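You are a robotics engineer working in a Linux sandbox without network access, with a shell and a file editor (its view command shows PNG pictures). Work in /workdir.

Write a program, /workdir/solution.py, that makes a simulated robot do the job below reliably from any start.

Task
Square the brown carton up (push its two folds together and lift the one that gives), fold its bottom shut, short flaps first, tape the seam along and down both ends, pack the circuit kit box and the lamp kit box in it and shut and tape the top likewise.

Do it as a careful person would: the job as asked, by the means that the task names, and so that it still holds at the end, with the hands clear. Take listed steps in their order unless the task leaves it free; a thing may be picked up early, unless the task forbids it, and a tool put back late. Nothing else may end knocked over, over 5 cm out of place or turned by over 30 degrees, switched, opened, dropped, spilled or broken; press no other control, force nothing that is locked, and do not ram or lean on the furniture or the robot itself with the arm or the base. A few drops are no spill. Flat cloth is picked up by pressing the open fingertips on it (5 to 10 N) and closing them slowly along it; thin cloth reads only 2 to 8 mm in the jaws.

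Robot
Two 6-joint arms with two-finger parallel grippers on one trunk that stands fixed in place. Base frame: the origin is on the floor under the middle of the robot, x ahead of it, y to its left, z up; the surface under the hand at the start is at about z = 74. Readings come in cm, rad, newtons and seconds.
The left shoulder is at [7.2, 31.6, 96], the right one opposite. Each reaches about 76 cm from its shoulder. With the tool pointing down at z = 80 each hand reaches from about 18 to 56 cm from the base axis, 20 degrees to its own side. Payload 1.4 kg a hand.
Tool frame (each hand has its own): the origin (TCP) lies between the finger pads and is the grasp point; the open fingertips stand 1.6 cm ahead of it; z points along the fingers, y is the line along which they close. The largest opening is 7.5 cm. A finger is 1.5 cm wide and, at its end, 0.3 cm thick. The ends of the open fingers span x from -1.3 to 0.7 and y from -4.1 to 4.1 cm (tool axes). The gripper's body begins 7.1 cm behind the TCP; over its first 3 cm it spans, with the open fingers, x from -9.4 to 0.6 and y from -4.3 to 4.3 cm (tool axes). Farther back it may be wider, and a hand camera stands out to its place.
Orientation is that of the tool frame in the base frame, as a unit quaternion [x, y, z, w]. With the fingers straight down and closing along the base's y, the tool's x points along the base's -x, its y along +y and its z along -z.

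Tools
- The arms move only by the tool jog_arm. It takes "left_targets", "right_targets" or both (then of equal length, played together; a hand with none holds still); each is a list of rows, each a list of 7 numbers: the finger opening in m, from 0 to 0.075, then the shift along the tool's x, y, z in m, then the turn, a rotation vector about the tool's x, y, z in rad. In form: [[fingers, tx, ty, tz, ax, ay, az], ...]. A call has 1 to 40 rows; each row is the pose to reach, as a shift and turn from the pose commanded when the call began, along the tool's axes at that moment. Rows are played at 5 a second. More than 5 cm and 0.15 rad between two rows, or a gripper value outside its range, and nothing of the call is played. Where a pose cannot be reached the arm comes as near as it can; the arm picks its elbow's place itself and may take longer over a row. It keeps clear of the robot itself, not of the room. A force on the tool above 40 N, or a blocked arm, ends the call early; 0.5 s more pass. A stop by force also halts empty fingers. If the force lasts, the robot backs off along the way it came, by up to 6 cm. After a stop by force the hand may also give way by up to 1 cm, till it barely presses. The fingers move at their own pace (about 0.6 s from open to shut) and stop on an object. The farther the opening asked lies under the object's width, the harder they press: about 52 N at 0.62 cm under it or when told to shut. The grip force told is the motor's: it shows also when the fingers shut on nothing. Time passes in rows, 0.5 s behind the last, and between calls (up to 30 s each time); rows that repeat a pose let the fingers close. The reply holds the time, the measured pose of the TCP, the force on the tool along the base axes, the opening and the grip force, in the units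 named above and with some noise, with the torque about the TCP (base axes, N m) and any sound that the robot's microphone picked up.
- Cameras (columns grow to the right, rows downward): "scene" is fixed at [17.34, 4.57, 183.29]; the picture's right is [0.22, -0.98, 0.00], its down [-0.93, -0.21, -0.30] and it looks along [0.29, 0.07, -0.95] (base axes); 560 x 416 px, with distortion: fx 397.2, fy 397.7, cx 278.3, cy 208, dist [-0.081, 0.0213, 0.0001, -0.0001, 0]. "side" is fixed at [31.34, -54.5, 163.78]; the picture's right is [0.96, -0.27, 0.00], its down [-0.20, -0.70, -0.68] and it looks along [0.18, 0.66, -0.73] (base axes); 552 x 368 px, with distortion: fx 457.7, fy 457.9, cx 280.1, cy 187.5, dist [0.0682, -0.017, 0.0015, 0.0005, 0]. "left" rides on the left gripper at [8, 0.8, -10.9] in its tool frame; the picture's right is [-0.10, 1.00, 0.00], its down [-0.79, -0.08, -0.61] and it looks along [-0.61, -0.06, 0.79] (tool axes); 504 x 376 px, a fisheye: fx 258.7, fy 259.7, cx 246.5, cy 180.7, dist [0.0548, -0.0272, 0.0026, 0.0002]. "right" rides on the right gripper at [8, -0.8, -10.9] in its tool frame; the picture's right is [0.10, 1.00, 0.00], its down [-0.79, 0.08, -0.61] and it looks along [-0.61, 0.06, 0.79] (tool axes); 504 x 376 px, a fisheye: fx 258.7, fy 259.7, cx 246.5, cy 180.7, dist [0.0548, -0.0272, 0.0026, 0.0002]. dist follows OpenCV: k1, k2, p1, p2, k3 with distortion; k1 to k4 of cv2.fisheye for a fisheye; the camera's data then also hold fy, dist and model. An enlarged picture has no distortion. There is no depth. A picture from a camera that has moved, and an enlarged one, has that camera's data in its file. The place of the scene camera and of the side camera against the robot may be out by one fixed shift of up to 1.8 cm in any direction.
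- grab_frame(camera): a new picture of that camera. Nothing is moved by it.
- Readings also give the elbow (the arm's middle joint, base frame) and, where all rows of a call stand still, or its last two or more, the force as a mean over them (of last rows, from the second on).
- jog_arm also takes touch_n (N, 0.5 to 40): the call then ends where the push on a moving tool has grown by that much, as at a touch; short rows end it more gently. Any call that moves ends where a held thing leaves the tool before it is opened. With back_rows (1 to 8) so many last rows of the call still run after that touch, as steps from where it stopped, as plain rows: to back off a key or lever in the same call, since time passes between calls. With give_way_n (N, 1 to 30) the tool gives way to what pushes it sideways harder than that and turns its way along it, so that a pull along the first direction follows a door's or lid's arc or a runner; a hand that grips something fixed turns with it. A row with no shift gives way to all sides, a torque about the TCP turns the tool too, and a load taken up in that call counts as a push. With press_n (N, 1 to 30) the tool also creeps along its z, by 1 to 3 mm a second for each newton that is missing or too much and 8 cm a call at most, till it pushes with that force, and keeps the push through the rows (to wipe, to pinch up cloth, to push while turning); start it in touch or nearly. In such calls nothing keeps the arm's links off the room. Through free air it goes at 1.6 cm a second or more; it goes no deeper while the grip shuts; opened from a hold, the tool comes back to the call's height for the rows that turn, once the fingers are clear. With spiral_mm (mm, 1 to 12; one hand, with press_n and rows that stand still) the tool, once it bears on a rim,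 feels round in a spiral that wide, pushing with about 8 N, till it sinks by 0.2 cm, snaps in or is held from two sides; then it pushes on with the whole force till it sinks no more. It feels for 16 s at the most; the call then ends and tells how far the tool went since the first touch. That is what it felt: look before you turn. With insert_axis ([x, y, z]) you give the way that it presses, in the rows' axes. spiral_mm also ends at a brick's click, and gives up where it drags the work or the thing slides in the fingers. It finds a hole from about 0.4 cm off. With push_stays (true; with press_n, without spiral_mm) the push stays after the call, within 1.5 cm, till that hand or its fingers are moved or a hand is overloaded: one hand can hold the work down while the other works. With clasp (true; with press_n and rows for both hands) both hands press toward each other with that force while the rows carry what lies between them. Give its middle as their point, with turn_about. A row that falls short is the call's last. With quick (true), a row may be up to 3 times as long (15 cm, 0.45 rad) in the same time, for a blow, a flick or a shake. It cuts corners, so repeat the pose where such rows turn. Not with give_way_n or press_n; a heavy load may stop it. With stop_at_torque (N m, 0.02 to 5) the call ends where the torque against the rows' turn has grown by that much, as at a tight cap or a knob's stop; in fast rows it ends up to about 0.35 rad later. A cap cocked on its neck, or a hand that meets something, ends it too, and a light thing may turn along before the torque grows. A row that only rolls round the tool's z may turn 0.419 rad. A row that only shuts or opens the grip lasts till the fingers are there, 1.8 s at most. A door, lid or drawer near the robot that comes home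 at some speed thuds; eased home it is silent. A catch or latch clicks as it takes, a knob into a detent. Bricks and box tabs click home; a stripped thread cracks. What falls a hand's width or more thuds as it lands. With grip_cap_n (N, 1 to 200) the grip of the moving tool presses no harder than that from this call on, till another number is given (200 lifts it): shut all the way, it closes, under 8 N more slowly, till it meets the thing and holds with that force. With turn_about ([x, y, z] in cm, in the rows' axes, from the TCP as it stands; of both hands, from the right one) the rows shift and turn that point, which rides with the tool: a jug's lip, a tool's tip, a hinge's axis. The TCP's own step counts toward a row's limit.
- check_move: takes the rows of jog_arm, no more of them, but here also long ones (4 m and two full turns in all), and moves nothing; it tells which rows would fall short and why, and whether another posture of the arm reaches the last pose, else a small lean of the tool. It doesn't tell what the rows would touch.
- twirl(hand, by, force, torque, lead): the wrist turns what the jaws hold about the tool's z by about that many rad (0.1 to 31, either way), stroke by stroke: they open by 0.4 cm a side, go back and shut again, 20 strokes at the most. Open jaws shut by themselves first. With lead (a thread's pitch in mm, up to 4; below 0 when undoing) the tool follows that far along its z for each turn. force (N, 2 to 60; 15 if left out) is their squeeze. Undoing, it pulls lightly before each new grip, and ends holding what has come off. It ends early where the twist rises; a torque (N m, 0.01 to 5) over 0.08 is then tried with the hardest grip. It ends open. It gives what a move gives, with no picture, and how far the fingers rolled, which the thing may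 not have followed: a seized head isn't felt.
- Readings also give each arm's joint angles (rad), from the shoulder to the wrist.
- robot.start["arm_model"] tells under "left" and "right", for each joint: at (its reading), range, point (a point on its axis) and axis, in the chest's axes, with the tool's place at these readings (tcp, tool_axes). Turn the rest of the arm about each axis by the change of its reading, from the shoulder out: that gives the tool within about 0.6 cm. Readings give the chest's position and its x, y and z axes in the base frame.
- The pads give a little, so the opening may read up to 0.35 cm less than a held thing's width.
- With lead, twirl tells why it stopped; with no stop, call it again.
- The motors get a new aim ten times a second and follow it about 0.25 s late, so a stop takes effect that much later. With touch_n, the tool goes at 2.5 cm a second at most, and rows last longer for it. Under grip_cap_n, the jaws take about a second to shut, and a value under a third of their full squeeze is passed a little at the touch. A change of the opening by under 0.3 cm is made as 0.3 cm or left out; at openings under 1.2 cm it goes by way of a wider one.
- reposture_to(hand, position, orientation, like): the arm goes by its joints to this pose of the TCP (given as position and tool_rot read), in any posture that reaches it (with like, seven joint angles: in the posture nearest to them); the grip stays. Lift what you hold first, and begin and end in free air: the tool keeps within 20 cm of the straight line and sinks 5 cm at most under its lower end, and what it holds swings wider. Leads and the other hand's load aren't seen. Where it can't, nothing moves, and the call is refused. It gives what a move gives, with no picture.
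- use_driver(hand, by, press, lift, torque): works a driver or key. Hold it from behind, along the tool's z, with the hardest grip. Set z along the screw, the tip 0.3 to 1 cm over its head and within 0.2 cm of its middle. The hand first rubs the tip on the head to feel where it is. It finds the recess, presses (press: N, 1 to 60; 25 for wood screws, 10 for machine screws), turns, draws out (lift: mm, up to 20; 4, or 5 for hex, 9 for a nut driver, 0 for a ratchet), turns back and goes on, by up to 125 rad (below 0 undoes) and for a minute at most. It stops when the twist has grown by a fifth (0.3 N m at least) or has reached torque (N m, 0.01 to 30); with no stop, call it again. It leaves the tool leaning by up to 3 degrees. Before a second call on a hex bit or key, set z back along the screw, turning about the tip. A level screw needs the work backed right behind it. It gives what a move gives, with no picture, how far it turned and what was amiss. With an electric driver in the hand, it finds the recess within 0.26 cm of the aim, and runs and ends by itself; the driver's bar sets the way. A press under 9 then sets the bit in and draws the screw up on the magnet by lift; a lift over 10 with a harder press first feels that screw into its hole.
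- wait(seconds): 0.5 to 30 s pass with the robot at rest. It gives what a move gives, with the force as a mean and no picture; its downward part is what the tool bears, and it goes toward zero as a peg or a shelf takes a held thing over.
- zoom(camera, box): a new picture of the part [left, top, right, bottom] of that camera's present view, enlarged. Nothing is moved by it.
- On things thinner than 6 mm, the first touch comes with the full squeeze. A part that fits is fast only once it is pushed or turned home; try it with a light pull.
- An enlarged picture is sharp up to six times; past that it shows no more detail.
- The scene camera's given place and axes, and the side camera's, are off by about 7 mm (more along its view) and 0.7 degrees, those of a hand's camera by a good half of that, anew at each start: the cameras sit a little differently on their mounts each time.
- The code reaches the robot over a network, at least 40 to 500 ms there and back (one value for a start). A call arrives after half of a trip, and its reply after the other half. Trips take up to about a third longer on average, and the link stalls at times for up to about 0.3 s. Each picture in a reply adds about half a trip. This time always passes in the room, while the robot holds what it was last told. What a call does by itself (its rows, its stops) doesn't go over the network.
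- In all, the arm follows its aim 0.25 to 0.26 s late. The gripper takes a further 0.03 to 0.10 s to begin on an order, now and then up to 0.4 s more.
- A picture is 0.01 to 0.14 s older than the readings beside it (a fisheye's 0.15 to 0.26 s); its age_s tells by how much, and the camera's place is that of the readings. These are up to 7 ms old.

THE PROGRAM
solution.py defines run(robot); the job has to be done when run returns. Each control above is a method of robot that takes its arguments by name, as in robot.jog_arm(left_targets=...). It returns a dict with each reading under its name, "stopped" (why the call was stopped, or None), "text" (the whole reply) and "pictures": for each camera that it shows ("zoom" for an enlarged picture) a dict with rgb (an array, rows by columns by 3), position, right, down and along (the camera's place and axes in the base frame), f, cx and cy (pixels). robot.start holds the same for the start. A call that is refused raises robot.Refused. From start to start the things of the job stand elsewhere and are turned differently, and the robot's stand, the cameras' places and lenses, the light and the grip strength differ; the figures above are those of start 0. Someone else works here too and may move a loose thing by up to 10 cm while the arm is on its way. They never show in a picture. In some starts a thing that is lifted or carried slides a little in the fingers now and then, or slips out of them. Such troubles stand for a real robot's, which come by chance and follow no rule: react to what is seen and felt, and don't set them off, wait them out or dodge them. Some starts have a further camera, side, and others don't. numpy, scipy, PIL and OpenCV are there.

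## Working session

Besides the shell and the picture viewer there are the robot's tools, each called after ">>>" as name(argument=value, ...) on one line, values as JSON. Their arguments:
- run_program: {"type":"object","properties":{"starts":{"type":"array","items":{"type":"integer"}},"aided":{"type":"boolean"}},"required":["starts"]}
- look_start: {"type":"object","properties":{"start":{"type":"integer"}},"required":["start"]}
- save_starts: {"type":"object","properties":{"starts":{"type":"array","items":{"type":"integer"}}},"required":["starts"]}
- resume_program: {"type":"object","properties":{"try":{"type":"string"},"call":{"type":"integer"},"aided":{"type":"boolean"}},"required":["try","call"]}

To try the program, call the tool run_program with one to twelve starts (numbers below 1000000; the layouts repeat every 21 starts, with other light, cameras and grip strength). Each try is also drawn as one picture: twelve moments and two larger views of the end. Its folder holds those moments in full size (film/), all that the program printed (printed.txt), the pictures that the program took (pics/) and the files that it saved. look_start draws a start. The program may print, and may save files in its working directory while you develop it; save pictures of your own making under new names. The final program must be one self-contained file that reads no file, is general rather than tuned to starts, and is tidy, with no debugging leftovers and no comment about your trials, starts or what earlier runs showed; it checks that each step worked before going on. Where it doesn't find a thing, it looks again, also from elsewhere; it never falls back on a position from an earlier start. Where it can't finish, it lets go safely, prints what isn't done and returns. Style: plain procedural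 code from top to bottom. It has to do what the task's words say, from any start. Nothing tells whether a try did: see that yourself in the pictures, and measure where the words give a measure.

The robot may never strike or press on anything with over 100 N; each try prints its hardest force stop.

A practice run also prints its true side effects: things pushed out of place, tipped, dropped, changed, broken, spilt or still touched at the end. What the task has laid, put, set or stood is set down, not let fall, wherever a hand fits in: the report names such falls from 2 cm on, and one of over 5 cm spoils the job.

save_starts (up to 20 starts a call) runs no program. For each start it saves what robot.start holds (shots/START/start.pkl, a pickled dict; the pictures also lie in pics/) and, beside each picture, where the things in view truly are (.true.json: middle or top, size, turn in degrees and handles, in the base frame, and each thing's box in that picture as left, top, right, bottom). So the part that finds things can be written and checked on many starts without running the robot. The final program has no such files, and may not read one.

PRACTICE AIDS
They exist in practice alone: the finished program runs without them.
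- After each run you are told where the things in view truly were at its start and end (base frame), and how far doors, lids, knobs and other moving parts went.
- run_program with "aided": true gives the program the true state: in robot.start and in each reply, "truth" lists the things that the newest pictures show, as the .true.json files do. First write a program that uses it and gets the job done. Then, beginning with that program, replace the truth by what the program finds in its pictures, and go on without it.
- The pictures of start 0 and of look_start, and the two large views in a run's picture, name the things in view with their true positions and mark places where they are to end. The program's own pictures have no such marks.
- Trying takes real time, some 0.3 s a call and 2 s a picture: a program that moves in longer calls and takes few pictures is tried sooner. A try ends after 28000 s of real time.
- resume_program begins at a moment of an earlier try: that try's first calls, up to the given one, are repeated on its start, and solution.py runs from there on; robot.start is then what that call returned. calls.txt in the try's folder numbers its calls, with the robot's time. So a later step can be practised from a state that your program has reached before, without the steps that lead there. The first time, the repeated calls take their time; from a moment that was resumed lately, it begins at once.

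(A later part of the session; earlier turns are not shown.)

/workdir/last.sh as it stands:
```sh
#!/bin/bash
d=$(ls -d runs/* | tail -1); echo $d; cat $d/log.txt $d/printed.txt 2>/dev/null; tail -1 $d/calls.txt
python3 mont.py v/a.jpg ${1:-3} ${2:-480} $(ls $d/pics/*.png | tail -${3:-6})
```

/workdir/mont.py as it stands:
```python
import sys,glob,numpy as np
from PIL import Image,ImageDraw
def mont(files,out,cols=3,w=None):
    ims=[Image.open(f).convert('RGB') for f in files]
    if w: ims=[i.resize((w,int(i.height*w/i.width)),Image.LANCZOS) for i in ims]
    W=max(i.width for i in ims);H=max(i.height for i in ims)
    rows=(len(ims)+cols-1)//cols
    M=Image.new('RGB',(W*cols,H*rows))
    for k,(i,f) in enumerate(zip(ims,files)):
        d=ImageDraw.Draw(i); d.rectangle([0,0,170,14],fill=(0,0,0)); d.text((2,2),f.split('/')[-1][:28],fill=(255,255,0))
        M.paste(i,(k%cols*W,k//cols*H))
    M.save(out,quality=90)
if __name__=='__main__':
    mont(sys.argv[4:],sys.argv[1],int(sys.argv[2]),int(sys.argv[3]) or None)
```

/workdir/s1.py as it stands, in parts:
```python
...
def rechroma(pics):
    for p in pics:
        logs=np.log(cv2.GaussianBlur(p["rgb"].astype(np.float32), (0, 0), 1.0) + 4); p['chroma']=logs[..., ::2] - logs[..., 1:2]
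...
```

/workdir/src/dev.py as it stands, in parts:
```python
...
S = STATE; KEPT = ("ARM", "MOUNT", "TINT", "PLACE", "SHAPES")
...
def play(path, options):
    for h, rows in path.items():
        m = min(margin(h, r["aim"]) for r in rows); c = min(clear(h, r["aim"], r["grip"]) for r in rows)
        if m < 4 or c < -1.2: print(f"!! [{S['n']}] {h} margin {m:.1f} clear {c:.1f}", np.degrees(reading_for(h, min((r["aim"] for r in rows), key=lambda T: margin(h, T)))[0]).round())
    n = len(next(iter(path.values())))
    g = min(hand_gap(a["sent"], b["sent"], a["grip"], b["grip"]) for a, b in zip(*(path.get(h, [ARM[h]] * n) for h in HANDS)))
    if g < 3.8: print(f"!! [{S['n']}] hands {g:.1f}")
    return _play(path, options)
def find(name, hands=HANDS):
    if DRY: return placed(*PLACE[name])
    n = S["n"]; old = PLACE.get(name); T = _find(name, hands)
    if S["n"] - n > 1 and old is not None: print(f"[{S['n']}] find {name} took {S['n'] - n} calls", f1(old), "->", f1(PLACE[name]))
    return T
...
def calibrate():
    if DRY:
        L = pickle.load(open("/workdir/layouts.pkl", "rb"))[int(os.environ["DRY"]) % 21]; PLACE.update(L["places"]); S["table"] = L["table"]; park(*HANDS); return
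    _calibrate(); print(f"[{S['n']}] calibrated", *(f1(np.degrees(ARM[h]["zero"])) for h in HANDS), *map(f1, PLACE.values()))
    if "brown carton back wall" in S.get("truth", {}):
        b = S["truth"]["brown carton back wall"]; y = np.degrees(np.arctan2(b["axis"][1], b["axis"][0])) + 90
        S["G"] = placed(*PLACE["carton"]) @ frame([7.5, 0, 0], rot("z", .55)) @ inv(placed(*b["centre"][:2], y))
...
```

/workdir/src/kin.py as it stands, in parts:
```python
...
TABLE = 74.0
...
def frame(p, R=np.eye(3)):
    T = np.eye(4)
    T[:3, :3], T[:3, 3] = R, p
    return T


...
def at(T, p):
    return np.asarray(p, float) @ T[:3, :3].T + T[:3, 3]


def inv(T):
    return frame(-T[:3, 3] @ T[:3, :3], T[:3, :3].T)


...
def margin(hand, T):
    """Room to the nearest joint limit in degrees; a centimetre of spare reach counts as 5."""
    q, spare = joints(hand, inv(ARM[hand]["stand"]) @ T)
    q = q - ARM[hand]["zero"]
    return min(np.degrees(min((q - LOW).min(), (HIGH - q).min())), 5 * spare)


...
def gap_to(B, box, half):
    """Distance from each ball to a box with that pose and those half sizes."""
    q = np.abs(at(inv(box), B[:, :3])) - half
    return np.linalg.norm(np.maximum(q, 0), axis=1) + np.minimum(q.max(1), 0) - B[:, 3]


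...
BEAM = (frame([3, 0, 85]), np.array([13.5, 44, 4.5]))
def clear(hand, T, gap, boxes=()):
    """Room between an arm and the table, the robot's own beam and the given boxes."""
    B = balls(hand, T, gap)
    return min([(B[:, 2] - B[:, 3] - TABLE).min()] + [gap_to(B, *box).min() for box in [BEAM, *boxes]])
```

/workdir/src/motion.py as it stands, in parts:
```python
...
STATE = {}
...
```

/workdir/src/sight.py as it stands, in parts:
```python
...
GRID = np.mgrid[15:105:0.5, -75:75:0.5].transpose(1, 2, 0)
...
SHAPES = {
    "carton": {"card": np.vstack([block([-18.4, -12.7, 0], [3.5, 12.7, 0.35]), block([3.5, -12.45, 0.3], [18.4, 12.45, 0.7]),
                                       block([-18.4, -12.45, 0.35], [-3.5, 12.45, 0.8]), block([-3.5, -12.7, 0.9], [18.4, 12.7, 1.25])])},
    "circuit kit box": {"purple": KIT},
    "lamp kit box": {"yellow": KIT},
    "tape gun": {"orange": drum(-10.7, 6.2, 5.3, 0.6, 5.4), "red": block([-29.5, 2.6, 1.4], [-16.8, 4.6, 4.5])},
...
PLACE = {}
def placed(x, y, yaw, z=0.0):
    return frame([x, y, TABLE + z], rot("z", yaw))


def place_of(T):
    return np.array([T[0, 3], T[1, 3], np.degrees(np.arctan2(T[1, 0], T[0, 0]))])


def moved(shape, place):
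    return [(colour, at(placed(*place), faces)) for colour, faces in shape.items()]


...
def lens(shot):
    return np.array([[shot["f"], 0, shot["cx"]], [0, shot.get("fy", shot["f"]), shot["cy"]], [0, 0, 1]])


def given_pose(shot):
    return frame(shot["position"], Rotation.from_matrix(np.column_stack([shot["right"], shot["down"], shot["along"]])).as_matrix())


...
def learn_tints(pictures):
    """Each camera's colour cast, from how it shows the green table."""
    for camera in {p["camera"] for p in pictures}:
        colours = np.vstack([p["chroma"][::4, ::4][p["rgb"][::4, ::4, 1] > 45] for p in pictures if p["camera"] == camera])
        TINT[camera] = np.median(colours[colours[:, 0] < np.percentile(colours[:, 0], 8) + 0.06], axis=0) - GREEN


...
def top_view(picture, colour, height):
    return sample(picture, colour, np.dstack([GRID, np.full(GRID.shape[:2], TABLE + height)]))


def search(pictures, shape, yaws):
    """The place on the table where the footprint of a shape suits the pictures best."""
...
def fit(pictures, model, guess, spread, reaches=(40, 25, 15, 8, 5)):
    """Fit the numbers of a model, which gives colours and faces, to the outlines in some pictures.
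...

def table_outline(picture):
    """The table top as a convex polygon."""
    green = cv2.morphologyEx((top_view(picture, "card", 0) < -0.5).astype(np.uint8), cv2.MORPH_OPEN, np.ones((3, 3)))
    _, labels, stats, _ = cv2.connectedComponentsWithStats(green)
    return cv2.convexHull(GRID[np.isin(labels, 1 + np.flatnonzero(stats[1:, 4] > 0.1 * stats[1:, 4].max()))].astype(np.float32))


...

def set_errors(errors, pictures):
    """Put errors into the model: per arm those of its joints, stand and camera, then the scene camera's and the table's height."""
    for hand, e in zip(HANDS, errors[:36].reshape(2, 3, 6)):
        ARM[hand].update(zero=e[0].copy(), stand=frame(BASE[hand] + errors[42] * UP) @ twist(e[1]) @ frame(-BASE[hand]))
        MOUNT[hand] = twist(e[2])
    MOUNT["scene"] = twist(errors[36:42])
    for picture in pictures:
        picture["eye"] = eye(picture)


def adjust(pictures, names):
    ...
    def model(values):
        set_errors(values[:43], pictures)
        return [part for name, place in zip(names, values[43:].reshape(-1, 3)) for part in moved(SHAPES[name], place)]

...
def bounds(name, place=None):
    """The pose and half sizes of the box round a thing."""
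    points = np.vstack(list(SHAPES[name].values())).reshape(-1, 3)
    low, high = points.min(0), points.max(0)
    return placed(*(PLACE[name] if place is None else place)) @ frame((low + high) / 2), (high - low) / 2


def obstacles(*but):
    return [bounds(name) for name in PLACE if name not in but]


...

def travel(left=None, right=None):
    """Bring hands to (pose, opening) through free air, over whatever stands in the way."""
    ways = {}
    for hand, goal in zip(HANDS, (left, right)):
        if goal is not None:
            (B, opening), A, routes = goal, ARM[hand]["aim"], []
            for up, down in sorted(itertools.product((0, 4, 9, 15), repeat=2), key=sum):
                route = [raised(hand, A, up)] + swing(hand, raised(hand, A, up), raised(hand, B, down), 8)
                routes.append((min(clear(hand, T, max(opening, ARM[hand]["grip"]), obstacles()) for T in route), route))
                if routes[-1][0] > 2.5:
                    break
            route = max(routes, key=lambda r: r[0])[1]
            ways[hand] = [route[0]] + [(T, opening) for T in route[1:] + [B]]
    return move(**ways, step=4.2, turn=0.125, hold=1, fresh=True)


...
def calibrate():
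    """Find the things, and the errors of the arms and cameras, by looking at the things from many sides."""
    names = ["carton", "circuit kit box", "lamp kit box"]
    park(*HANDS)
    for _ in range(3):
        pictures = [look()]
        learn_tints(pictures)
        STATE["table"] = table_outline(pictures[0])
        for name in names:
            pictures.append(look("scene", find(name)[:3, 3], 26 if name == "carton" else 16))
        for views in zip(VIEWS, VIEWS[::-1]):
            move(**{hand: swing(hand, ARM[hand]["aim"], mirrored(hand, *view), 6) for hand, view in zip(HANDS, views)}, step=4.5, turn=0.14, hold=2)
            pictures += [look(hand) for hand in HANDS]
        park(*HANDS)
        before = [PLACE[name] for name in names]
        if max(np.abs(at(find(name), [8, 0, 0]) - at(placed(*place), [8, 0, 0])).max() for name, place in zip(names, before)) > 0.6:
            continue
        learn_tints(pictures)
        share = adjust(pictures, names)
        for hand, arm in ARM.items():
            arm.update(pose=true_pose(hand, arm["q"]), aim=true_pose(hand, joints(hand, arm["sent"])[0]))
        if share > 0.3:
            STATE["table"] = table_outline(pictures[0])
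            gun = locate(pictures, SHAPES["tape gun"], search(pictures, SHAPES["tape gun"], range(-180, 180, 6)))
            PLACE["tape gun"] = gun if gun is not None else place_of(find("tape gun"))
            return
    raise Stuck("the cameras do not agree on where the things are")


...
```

>>> resume_program(try="runs/070_start2", call=56, aided=true)

```text
start 2: the program ran to its end; ended at 139 s after 30 calls; force stops 2, the hardest at 45 N; side effects: none; picture: runs/071_start2/film.png
truly, at the start (base frame, cm): brown carton middle [48.0, 4.7, 74.2], turned -104.0 degrees; circuit kit box middle [49.1, 32.3, 77.2], turned 18.0 degrees; brown carton inside top [43.6, 5.8, 81.8], turned -104.0 degrees; lamp kit box middle [45.8, 46.6, 77.2], turned -130.0 degrees; red tape gun middle [54.0, -29.7, 76.9], turned 16.0 degrees; brown carton right bottom flap middle [35.2, -11.1, 74.4], turned to -0.0 degrees (shut 90.0, open 0.0); brown carton right wall middle [43.4, -13.2, 74.4], turned to 2.0 degrees (shut 90.0, open 0.0); brown carton back bottom flap middle [35.7, -7.6, 75.1], turned to 0.0 degrees (shut 90.0, open 0.0); brown carton back wall middle [44.3, -9.8, 75.1], turned to 178.0 degrees (shut 90.0, open 0.0); brown carton back top flap middle [52.9, -12.0, 75.1], turned to 0.0 degrees (shut 90.0, open 0.0); scrap tray middle [56.5, -63.0, 75.5], turned -90.0 degrees
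truly, at the end (base frame, cm): brown carton middle [46.4, 10.0, 74.2], turned -88.0 degrees; circuit kit box middle [50.0, 33.5, 77.2], turned 13.0 degrees; brown carton inside top [41.9, 9.9, 81.8], turned -88.0 degrees; lamp kit box middle [45.8, 46.6, 77.2], turned -130.0 degrees; brown carton back wall middle [46.8, -5.0, 75.1], turned to 178.0 degrees (shut 90.0, open 0.0); brown carton left bottom flap middle [37.8, 13.3, 74.8], turned to 0.0 degrees (shut 90.0, open 0.0); brown carton back bottom flap middle [37.9, -5.3, 75.1], turned to 0.0 degrees (shut 90.0, open 0.0); brown carton left wall middle [46.3, 13.5, 74.8], turned to 2.0 degrees (shut 90.0, open 0.0); brown carton right bottom flap middle [38.4, -8.7, 74.4], turned to 0.1 degrees (shut 90.0, open 0.0); brown carton back top flap middle [55.7, -4.8, 75.1], turned to 0.0 degrees (shut 90.0, open 0.0); brown carton front bottom flap middle [37.5, 9.7, 74.2], turned to 0.2 degrees (shut 90.0, open 0.0); brown carton left top flap middle [54.8, 13.7, 74.8], turned to 0.0 degrees (shut 90.0, open 0.0); brown carton front top flap middle [55.3, 10.2, 74.2], turned to 0.0 degrees (shut 90.0, open 0.0); red tape gun middle [54.0, -29.7, 76.9], turned 16.0 degrees; carton leaflet middle [76.5, 13.9, 87.3], turned -89.0 degrees
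truly, parts that move: brown carton right bottom flap turns from 90 (shut) to 0 (open) degrees: -0 at the start, -0 to 0.1 on the way, 0.1 at the end; brown carton right wall turns from 90 (shut) to 0 (open) degrees: 2 at the start, 2 to 2 on the way, 2 at the end; brown carton back bottom flap turns from 90 (shut) to 0 (open) degrees: 0 at the start, 0 to 0 on the way, 0 at the end; brown carton back wall turns from 90 (shut) to 0 (open) degrees: 178 at the start, 178 to 178 on the way, 178 at the end; brown carton back top flap turns from 90 (shut) to 0 (open) degrees: 0 at the start, 0 to 0 on the way, 0 at the end; brown carton front bottom flap turns from 90 (shut) to 0 (open) degrees: 0 at the start, 0 to 0.2 on the way, 0.2 at the end; brown carton left bottom flap turns from 90 (shut) to 0 (open) degrees: 0 at the start, 0 to 0 on the way, 0 at the end; brown carton left wall turns from 90 (shut) to 0 (open) degrees: 2 at the start, 2 to 2 on the way, 2 at the end
```

```bash
cd /workdir && ./last.sh 4 360 12
```

```text
runs/071_start2
[60] STOP stopped in row 3 (left hand): the force on the tool passed its limit at 42 N (the readings are from after the stop); the commanded pose is now the mea
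[62] STOP stopped in row 3 (left hand): the force on the tool passed its limit at 45 N (the readings are from after the stop); the commanded pose is now the mea
near L -18.56,1.15,3.18 R 18.87,-2.09,0.93 d 37.63 F -2,-6,15 0,-1,0
touch L -17.79,0.66,2.47 R 16.85,-1.94,1.14 d 34.76 F -8,-5,26 2,-3,2
squeeze L -15.39,-0.39,3.78 R 13.10,-2.30,1.56 d 28.64 F -6,-1,22 1,-4,-1
[65]  c 48.0,2.0,74.7 y-88 t0 wall 2 2 b(lrfb) 0 0 0 0 t(lrfb) 0 - 0 0
lift L -14.07,-1.33,4.44 R 10.55,-2.21,4.30 d 24.64 F -4,2,19 -0,1,-4
[67]  c 48.0,2.0,74.7 y-88 t0 wall 2 2 b(lrfb) 0 0 0 0 t(lrfb) 0 - 0 0
lift L -14.01,-1.47,4.55 R 9.23,-2.39,7.74 d 23.48 F -4,3,18 1,0,-4
[69]  c 48.0,2.0,74.7 y-88 t0 wall 2 2 b(lrfb) 0 0 0 0 t(lrfb) 0 - 0 0
[70]  c 48.0,2.0,74.7 y-88 t0 wall 2 2 b(lrfb) 0 0 0 0 t(lrfb) 0 - 0 0
45 L -14.49,-1.10,4.30 R 9.84,-2.49,9.63 d 24.95 F 4,4,18 -0,-1,-2
[72]  c 48.0,2.0,74.7 y-88 t0 wall 2 2 b(lrfb) 0 0 0 0 t(lrfb) 0 - 0 0
65 L -14.70,-1.05,4.17 R 6.67,-2.26,12.86 d 23.1 F 6,1,20 3,-7,-1
[74]  c 48.0,2.0,74.7 y-88 t0 wall 2 2 b(lrfb) 0 0 0 0 t(lrfb) 0 - 0 0
85 L -14.83,-1.04,4.09 R 2.16,-2.19,14.31 d 19.86 F 8,3,22 5,-8,-1
[76]  c 48.0,2.0,74.7 y-88 t0 wall 2 2 b(lrfb) 0 0 0 0 t(lrfb) 0 - 0 0
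100 L -14.99,-1.00,4.01 R -1.56,-2.22,14.12 d 16.86 F 7,1,21 4,-5,-1
[78]  c 48.0,2.0,74.7 y-88 t0 wall 2 2 b(lrfb) 0 0 0 0 t(lrfb) 0 - 0 0
left L -28.08,-1.78,17.04 R 0.15,-2.67,13.31 d 28.49 F 1,0,-3 2,-5,0
[80]  c 48.0,2.0,74.7 y-88 t0 wall 2 2 b(lrfb) 0 0 0 0 t(lrfb) 0 - 0 0
118 L -28.02,-2.19,17.02 R -4.16,-2.71,11.65 d 24.47 F -0,2,-2 8,-9,-2
[82]  c 48.0,2.0,74.7 y-88 t0 wall 2 2 b(lrfb) 0 0 0 0 t(lrfb) 0 - 0 0
!! [82] right margin 0.8 clear 9.6 [44. 70. 22. 69.  1. 40.]
135 L -28.03,-2.18,17.04 R -7.75,-2.71,9.12 d 21.79 F 0,2,-1 4,-3,2
[84]  c 48.0,2.0,74.7 y-88 t0 wall 2 2 b(lrfb) 0 0 0 0 t(lrfb) 0 - 0 0
!! [84] right margin 1.9 clear 10.4 [43. 67. 27. 67.  1. 39.]
[86] end c 48.0,2.0,74.7 y-88 t0 wall 2 2 b(lrfb) 0 0 0 0 t(lrfb) 0 - 0 0
86 139.1 s zoom
```

```bash
cd /workdir && python3 - <<'E'
s=open('src/kin.py').read()
s=s.replace('''    return min([(B[:, 2] - B[:, 3] - TABLE).min()] + [gap_to(B, *box).min() for box in [BEAM, *boxes]])
''','''    behind = (B[:, :3] - T[:3, 3]) @ T[:3, 2] < -4
    return min([(B[behind, 2] - B[behind, 3] - TABLE).min()] + [gap_to(B, *box).min() for box in [BEAM, *boxes]])


def ease(hand, poses, gap=0.0, boxes=(), least=-np.inf):
    """How easily a hand takes some poses, up to 12: its joints' margin, with each centimetre of room counted as 5.
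    The count is given up once it falls under the least that matters."""
    worst = 12.0
    for T in poses:
        worst = min(worst, margin(hand, T)) if worst > least else worst
    for T in poses:
        worst = min(worst, 5 * clear(hand, T, gap, boxes)) if worst > least else worst
    return worst


def choose(options, score):
    """The best of some (cost, option) pairs, by score(option, least) less the cost, and its score."""
    best = (-np.inf, None, -np.inf)
    for cost, option in sorted(options, key=lambda pair: pair[0]):
        if 12 - cost <= best[0]:
            break
        value = score(option, best[0] + cost)
        if value - cost > best[0]:
            best = (value - cost, option, value)
    return best[1:]
''')
open('src/kin.py','w').write(s)
s=open('src/dev.py').read()
s=s.replace('''c = min(clear(h, r["aim"], r["grip"]) for r in rows)
        if m < 4 or c < -1.2:''','''c = min(clear(h, r["aim"], r["grip"], [b for n in PLACE if n not in ("carton", S.get("busy")) for b in boxes_of(n)]) for r in rows)
        if m < 4 or c < 0.3:''')
open('src/dev.py','w').write(s)
s=open('src/sight.py').read()
a=s.index('def table_outline'); b=s.index('def set_errors')
s=s[:a]+'''def survey(picture):
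    """Map how far each place on the table is from its edge, or from anything on it but the things of the job."""
    free = (top_view(picture, "card", 0) < -0.3).astype(np.uint8)
    taken, lens_at = np.zeros_like(free), picture["eye"][:3, 3]
    for name, place in PLACE.items():
        points = np.vstack([faces for _, faces in moved(SHAPES[name], place)]).reshape(-1, 3) - lens_at
        shadow = lens_at + points * (TABLE - lens_at[2]) / points[:, 2:]
        cv2.fillConvexPoly(taken, cv2.convexHull(np.rint(2 * (shadow[:, :2] - GRID[0, 0])[:, ::-1]).astype(np.int32)), 1)
    table = cv2.fillConvexPoly(np.zeros_like(free), cv2.convexHull(cv2.findNonZero(cv2.erode(free, np.ones((5, 5))))), 1)
    free = cv2.medianBlur(free | cv2.dilate(taken, np.ones((5, 5))) & cv2.dilate(table, np.ones((5, 5))), 5)
    STATE["room"] = (cv2.distanceTransform(free, cv2.DIST_L2, 5) - cv2.distanceTransform(1 - free, cv2.DIST_L2, 5)) / 2


def rim(T, x, y):
    """Points round a level rectangle with these half sizes."""
    return at(T, [[a * x, b * y, 0] for a in (-1, -0.5, 0, 0.5, 1) for b in (-1, 0, 1)])


def room(points):
    """How far the outermost of some points is inside the free part of the table."""
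    index = np.clip(np.rint(2 * (points[:, :2] - GRID[0, 0])).astype(int), 0, np.array(GRID.shape[:2]) - 1)
    return STATE["room"][index[:, 0], index[:, 1]].min()


'''+s[b:]
s=s.replace('''def obstacles(*but):
    return [bounds(name) for name in PLACE if name not in but]
''','''def boxes_of(name):
    if name != "tape gun":
        return [bounds(name)]
    parts = (([-10.7, 6.2], [4.9, 4.9]), ([-22, 3.6], [7.5, 1.2]), ([-4, 1.5], [5.5, 3]))
    return [(placed(*PLACE[name]) @ frame([*middle, 2.9]), np.array([*half, 2.9])) for middle, half in parts]


def obstacles(*but):
    return [box for name in PLACE if name not in but for box in boxes_of(name)]


def distance(points, boxes):
    """How far the nearest of some points is from the nearest of some boxes."""
    return min([np.inf] + [gap_to(np.c_[points, np.zeros(len(points))], *box).min() for box in boxes])
''')
s=s.replace('''        STATE["table"] = table_outline(pictures[0])
        for name''','''        for name''')
s=s.replace('''            STATE["table"] = table_outline(pictures[0])
''','')
s=s.replace('''place_of(find("tape gun"))
''','''place_of(find("tape gun"))
            survey(pictures[0])
''')
s=s.replace('def travel(left=None, right=None):','def travel(left=None, right=None, but=()):').replace('ARM[hand]["grip"]), obstacles())','ARM[hand]["grip"]), obstacles(*but))')
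open('src/sight.py','w').write(s)
E
cat > lay3.py <<'E'
exec(open('/workdir/s1.py').read())
L=pickle.load(open('/workdir/layouts.pkl','rb')); ims=[]
for s in list(range(20))+[104]:
    st=pickle.load(open(f'/workdir/shots/{s}/start.pkl','rb')); sh=st['pictures']['scene']; l=L[s%21]
    p={'rgb':cv2.undistort(sh['rgb'],lens(sh),np.array(sh['dist'])),'lens':lens(sh),'eye':given_pose(sh),'camera':'scene'}; rechroma([p]); learn_tints([p])
    c=search([p],SHAPES['carton'],range(-180,0,6)); c=fit([p],lambda v:moved(SHAPES['carton'],v),c,[5,5,15],(15,8,5,3))[0]
    p['eye']=placed(*l['places']['carton'])@inv(placed(*c))@p['eye']; PLACE.update(l['places']); survey(p)
    free=(STATE['room']>0).astype(np.uint8); tab=cv2.fillConvexPoly(free*0,np.rint((l['table'][:,::-1]-[-75,15])*2).astype(np.int32),1)
    if s not in (14,16): free[:100]=tab[:100]
    if s==8: free[:100]=0; free[29:100,35:265]=1
    if s in (14,16): free[:75]=tab[:75]
    l['room']=(cv2.distanceTransform(free, cv2.DIST_L2, 5) - cv2.distanceTransform(1 - free, cv2.DIST_L2, 5)) / 2
    ims.append(np.hstack([np.clip(128+r*8+60*np.sign(r),0,255).astype(np.uint8)[::-2,::-2] for r in (STATE['room'],l['room'])]))
pickle.dump(L,open('/workdir/layouts.pkl','wb'))
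ims+=[ims[0]*0]*(-len(ims)%4); cv2.imwrite('/workdir/v/a.jpg',np.vstack([np.hstack(ims[i:i+4]) for i in range(0,len(ims),4)]))
E
python3 lay3.py; sed -i 's/S\["table"\] = L\["table"\]/S["room"] = L["room"]/' src/dev.py
```

```text
(no output)
```

View /workdir/v/a.jpg

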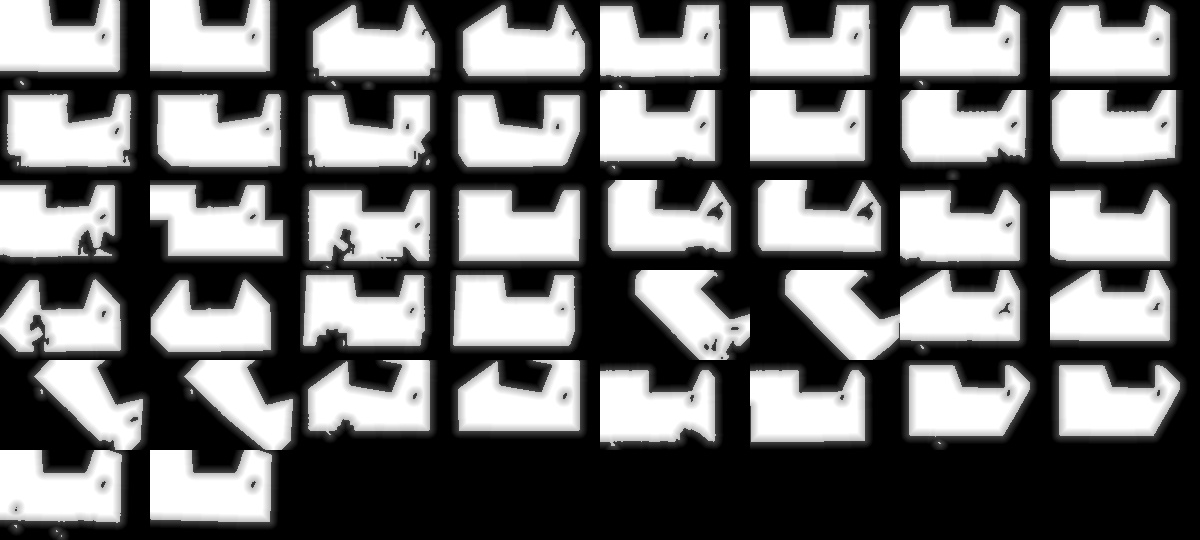

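```bash
cd /workdir; cat src/ORDER; wc -l src/*; cat src/kin.py
```

```text
kin.py motion.py sight.py dev.py steps.py
    1 src/ORDER
   80 src/dev.py
  226 src/kin.py
  143 src/motion.py
  370 src/sight.py
    1 src/steps.py
  821 total
import itertools
import re

import cv2
import numpy as np
import scipy.sparse.csgraph
from scipy import sparse
from scipy.spatial.transform import Rotation


# All lengths are in cm. Poses are 4 x 4 matrices in the base frame.
HANDS = ("left", "right")
UP = np.array([0.0, 0.0, 1.0])
TABLE = 74.0
BASE = {"left": np.array([6.0, 30.0, 96.0]), "right": np.array([6.0, -30.0, 96.0])}
WRIST = np.array([-4.4, 0.0, -16.63])
TOOL0 = np.array([[0.0, 0, 1], [0, 1, 0], [-1, 0, 0]])
LOW = np.array([-2.57, -1.53, 0.33, -1.53, -1.53, -2.05])
HIGH = np.array([2.57, 2.05, 3.045, 1.53, 1.53, 2.05])
STIFF = np.array([250.0, 350.0, 350.0, 17.0, 15.0, 15.0])
FLEX = np.radians([0.0, 0.04, 0.035, 0.3, 0.2, 2.5])


# ---------------------------------------------------------------- geometry

def unit(v):
    return np.asarray(v, float) / np.linalg.norm(v)


def cross(a, b):
    return np.array([a[1] * b[2] - a[2] * b[1], a[2] * b[0] - a[0] * b[2], a[0] * b[1] - a[1] * b[0]])


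def spin(axis, rad):
    c, s = np.cos(rad), np.sin(rad)
    return np.array([[[1, 0, 0], [0, c, -s], [0, s, c]], [[c, 0, s], [0, 1, 0], [-s, 0, c]], [[c, -s, 0], [s, c, 0], [0, 0, 1]]]["xyz".index(axis)])


def rot(axis, deg):
    return spin(axis, np.radians(deg))


def frame(p, R=np.eye(3)):
    T = np.eye(4)
    T[:3, :3], T[:3, 3] = R, p
    return T


def twist(v):
    """The pose of a shift and a rotation vector."""
    return frame(v[:3], cv2.Rodrigues(np.array(v[3:6], float))[0])


def turn_of(R):
    return Rotation.from_matrix(R[:3, :3]).as_rotvec()


def at(T, p):
    return np.asarray(p, float) @ T[:3, :3].T + T[:3, 3]


def inv(T):
    return frame(-T[:3, 3] @ T[:3, :3], T[:3, :3].T)


def blend(A, B, s):
    R = A[:3, :3] @ cv2.Rodrigues(s * turn_of(inv(A) @ B))[0]
    return frame(A[:3, 3] + s * (B[:3, 3] - A[:3, 3]), R)


def apart(A, B):
    cosine = (np.trace(A[:3, :3].T @ B[:3, :3]) - 1) / 2
    return np.linalg.norm(A[:3, 3] - B[:3, 3]), np.arccos(np.clip(cosine, -1, 1))


def tool(heading, down, roll=0.0):
    """Fingers along a compass heading and pitched down; at roll 0 the jaws are level and the camera is underneath."""
    return rot("z", heading) @ rot("y", down) @ rot("x", roll) @ TOOL0


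def tip(point, R, spot=(-0.3, 0.0, 1.6)):
    """The tool pose that puts a spot of the tool (the fingertips if none is named) at a point."""
    return frame(np.asarray(point, float) - R @ spot, R)


# ---------------------------------------------------------------- arm model

def chain(hand, q):
    """Points on the six joint axes, the axes and the tool pose, for joint angles q."""
    R1 = spin("z", q[0])
    R2 = R1 @ spin("y", q[1])
    R3 = R2 @ spin("y", q[2] - np.pi / 2)
    R4 = R3 @ spin("y", q[3])
    R5 = R4 @ spin("z", q[4])
    R = R5 @ spin("x", q[5]) @ TOOL0
    shoulder = BASE[hand] + 2 * R1[:, 0]
    elbow = shoulder + 26.4 * R2[:, 2]
    cuff = elbow + R3 @ [24.5, 0, 6]
    wrist = cuff + 7.4 * R4[:, 0]
    points = np.array([BASE[hand], shoulder, elbow, cuff, wrist, wrist])
    axes = np.array([UP, R1[:, 1], R1[:, 1], R1[:, 1], R4[:, 2], R5[:, 0]])
    return points, axes, frame(wrist - R @ WRIST, R)


def joints(hand, T):
    """Joint angles for a tool pose, and the reach to spare."""
    w = at(T, WRIST) - BASE[hand]
    a1 = np.arctan2(w[1], w[0])
    M = spin("z", -a1) @ T[:3, :3] @ TOOL0.T
    a5 = np.arcsin(np.clip(M[1, 0], -1, 1))
    pitch = np.arctan2(-M[2, 0], M[0, 0])
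    a6 = np.arctan2(-M[1, 2], M[1, 1])
    r = np.hypot(w[0], w[1]) - 2.0 - 7.4 * np.cos(pitch)
    h = w[2] + 7.4 * np.sin(pitch)
    d = np.hypot(r, h)
    upper, fore = 26.4, np.hypot(24.5, 6.0)
    bend = np.arccos(np.clip((d * d - upper * upper - fore * fore) / (2 * upper * fore), -1, 1))
    a2 = np.arctan2(r, h) - np.arctan2(fore * np.sin(bend), upper + fore * np.cos(bend))
    a3 = bend + np.arctan2(6.0, 24.5)
    a4 = (pitch - (a2 + a3 - np.pi / 2) + np.pi) % (2 * np.pi) - np.pi
    return np.array([a1, a2, a3, a4, a5, a6]), upper + fore - d


def torques(points, axes, force, point):
    """Joint torques (N m) of a force (N) at a point."""
    return np.einsum("ij,ij->i", axes, np.cross(point - points, force)) / 100


def droop(hand, q):
    """How far the arm's own weight bends each joint behind its reading."""
    P, A, T = chain(hand, q)
    masses = [((P[1] + P[2]) / 2, 1.2), ((P[2] + P[3]) / 2, 1.0), ((P[3] + P[4]) / 2, 0.45), (P[4] + 3 * A[5], 0.4), (at(T, [-4, 0, -9]), 0.7)]
    return FLEX * sum(torques(P, A, -9.8 * kg * UP, p) * (np.arange(6) <= link + 1) for link, (p, kg) in enumerate(masses))


ARM = {hand: {"zero": np.zeros(6), "stand": np.eye(4), "mount": np.eye(4), "load": (0.0, np.zeros(3))} for hand in HANDS}


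def true_pose(hand, q):
    """Where the tool is when the joints read q."""
    return ARM[hand]["stand"] @ chain(hand, q + ARM[hand]["zero"] + droop(hand, q))[2]


def reading_for(hand, T):
    """What the joints read when the tool is at T, and the reach to spare."""
    q, spare = joints(hand, inv(ARM[hand]["stand"]) @ T)
    q = q - ARM[hand]["zero"]
    return q - droop(hand, q), spare


def margin(hand, T):
    """Room to the nearest joint limit in degrees; a centimetre of spare reach counts as 5."""
    q, spare = joints(hand, inv(ARM[hand]["stand"]) @ T)
    q = q - ARM[hand]["zero"]
    return min(np.degrees(min((q - LOW).min(), (HIGH - q).min())), 5 * spare)


def swing(hand, A, B, n=8):
    """Poses from A to B with the joints turning evenly."""
    a, b = reading_for(hand, A)[0], reading_for(hand, B)[0]
    return [true_pose(hand, a + s * (b - a)) for s in np.linspace(0, 1, n + 1)[1:-1]] + [B]


def aside(hand, T, deg):
    """A pose swung about the arm's first joint."""
    return frame(BASE[hand], rot("z", deg)) @ frame(-BASE[hand]) @ T


def balls(hand, T, gap):
    """The hand, its camera and the forearm as rows of x, y, z and radius."""
    finger = [(-0.3, 1.0, 0.6), (-0.6, -0.5, 0.8), (-0.3, -2.5, 0.9), (-2.2, -2.5, 0.9), (-0.5, -5, 1.1), (-3, -5, 1.1),
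              (-5, -5.5, 1.1), (-8.3, -7.3, 1.1), (-4.4, -7.3, 1.1), (-0.5, -7.3, 1.1)]
    side = 0.8 if hand == "left" else -0.8
    B = [[x, s * (gap / 2 + r - 0.4), z, r] for s in (-1, 1) for x, z, r in finger]
    B += [[x, y, -8.8, 1.5] for x in (-8, -4.4, -0.8) for y in (-2.9, 0, 2.9)]
    B += [[-4.4, 0, z, 3.2] for z in (-12, -16, -19.5)]
    B = np.array(B + [[2, side, -11.3, 0.7], [5, side, -11.3, 0.7], [8.6, side, -11.4, 1.7]])
    B[:, :3] = at(T, B[:, :3])
    P, A, _ = chain(hand, joints(hand, T)[0])
    arm = [[*(P[4] + 6 * A[4]), 3.5], [*P[3], 4.0]] + [[*(P[3] + s * (P[2] - P[3])), 3.8] for s in (0.25, 0.5, 0.75, 1)]
    return np.vstack([B, arm])


def gap_to(B, box, half):
    """Distance from each ball to a box with that pose and those half sizes."""
    q = np.abs(at(inv(box), B[:, :3])) - half
    return np.linalg.norm(np.maximum(q, 0), axis=1) + np.minimum(q.max(1), 0) - B[:, 3]


def hand_gap(left, right, left_gap=0.0, right_gap=0.0):
    A, B = balls("left", left, left_gap), balls("right", right, right_gap)
    return (np.linalg.norm(A[:, None, :3] - B[None, :, :3], axis=2) - A[:, None, 3] - B[None, :, 3]).min()


BEAM = (frame([3, 0, 85]), np.array([13.5, 44, 4.5]))


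def clear(hand, T, gap, boxes=()):
    """Room between an arm and the table, the robot's own beam and the given boxes."""
    B = balls(hand, T, gap)
    behind = (B[:, :3] - T[:3, 3]) @ T[:3, 2] < -4
    return min([(B[behind, 2] - B[behind, 3] - TABLE).min()] + [gap_to(B, *box).min() for box in [BEAM, *boxes]])


def ease(hand, poses, gap=0.0, boxes=(), least=-np.inf):
    """How easily a hand takes some poses, up to 12: its joints' margin, with each centimetre of room counted as 5.
    The count is given up once it falls under the least that matters."""
    worst = 12.0
    for T in poses:
        worst = min(worst, margin(hand, T)) if worst > least else worst
    for T in poses:
        worst = min(worst, 5 * clear(hand, T, gap, boxes)) if worst > least else worst
    return worst


def choose(options, score):
    """The best of some (cost, option) pairs, by score(option, least) less the cost, and its score."""
    best = (-np.inf, None, -np.inf)
    for cost, option in sorted(options, key=lambda pair: pair[0]):
        if 12 - cost <= best[0]:
            break
        value = score(option, best[0] + cost)
        if value - cost > best[0]:
            best = (value - cost, option, value)
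    return best[1:]
```

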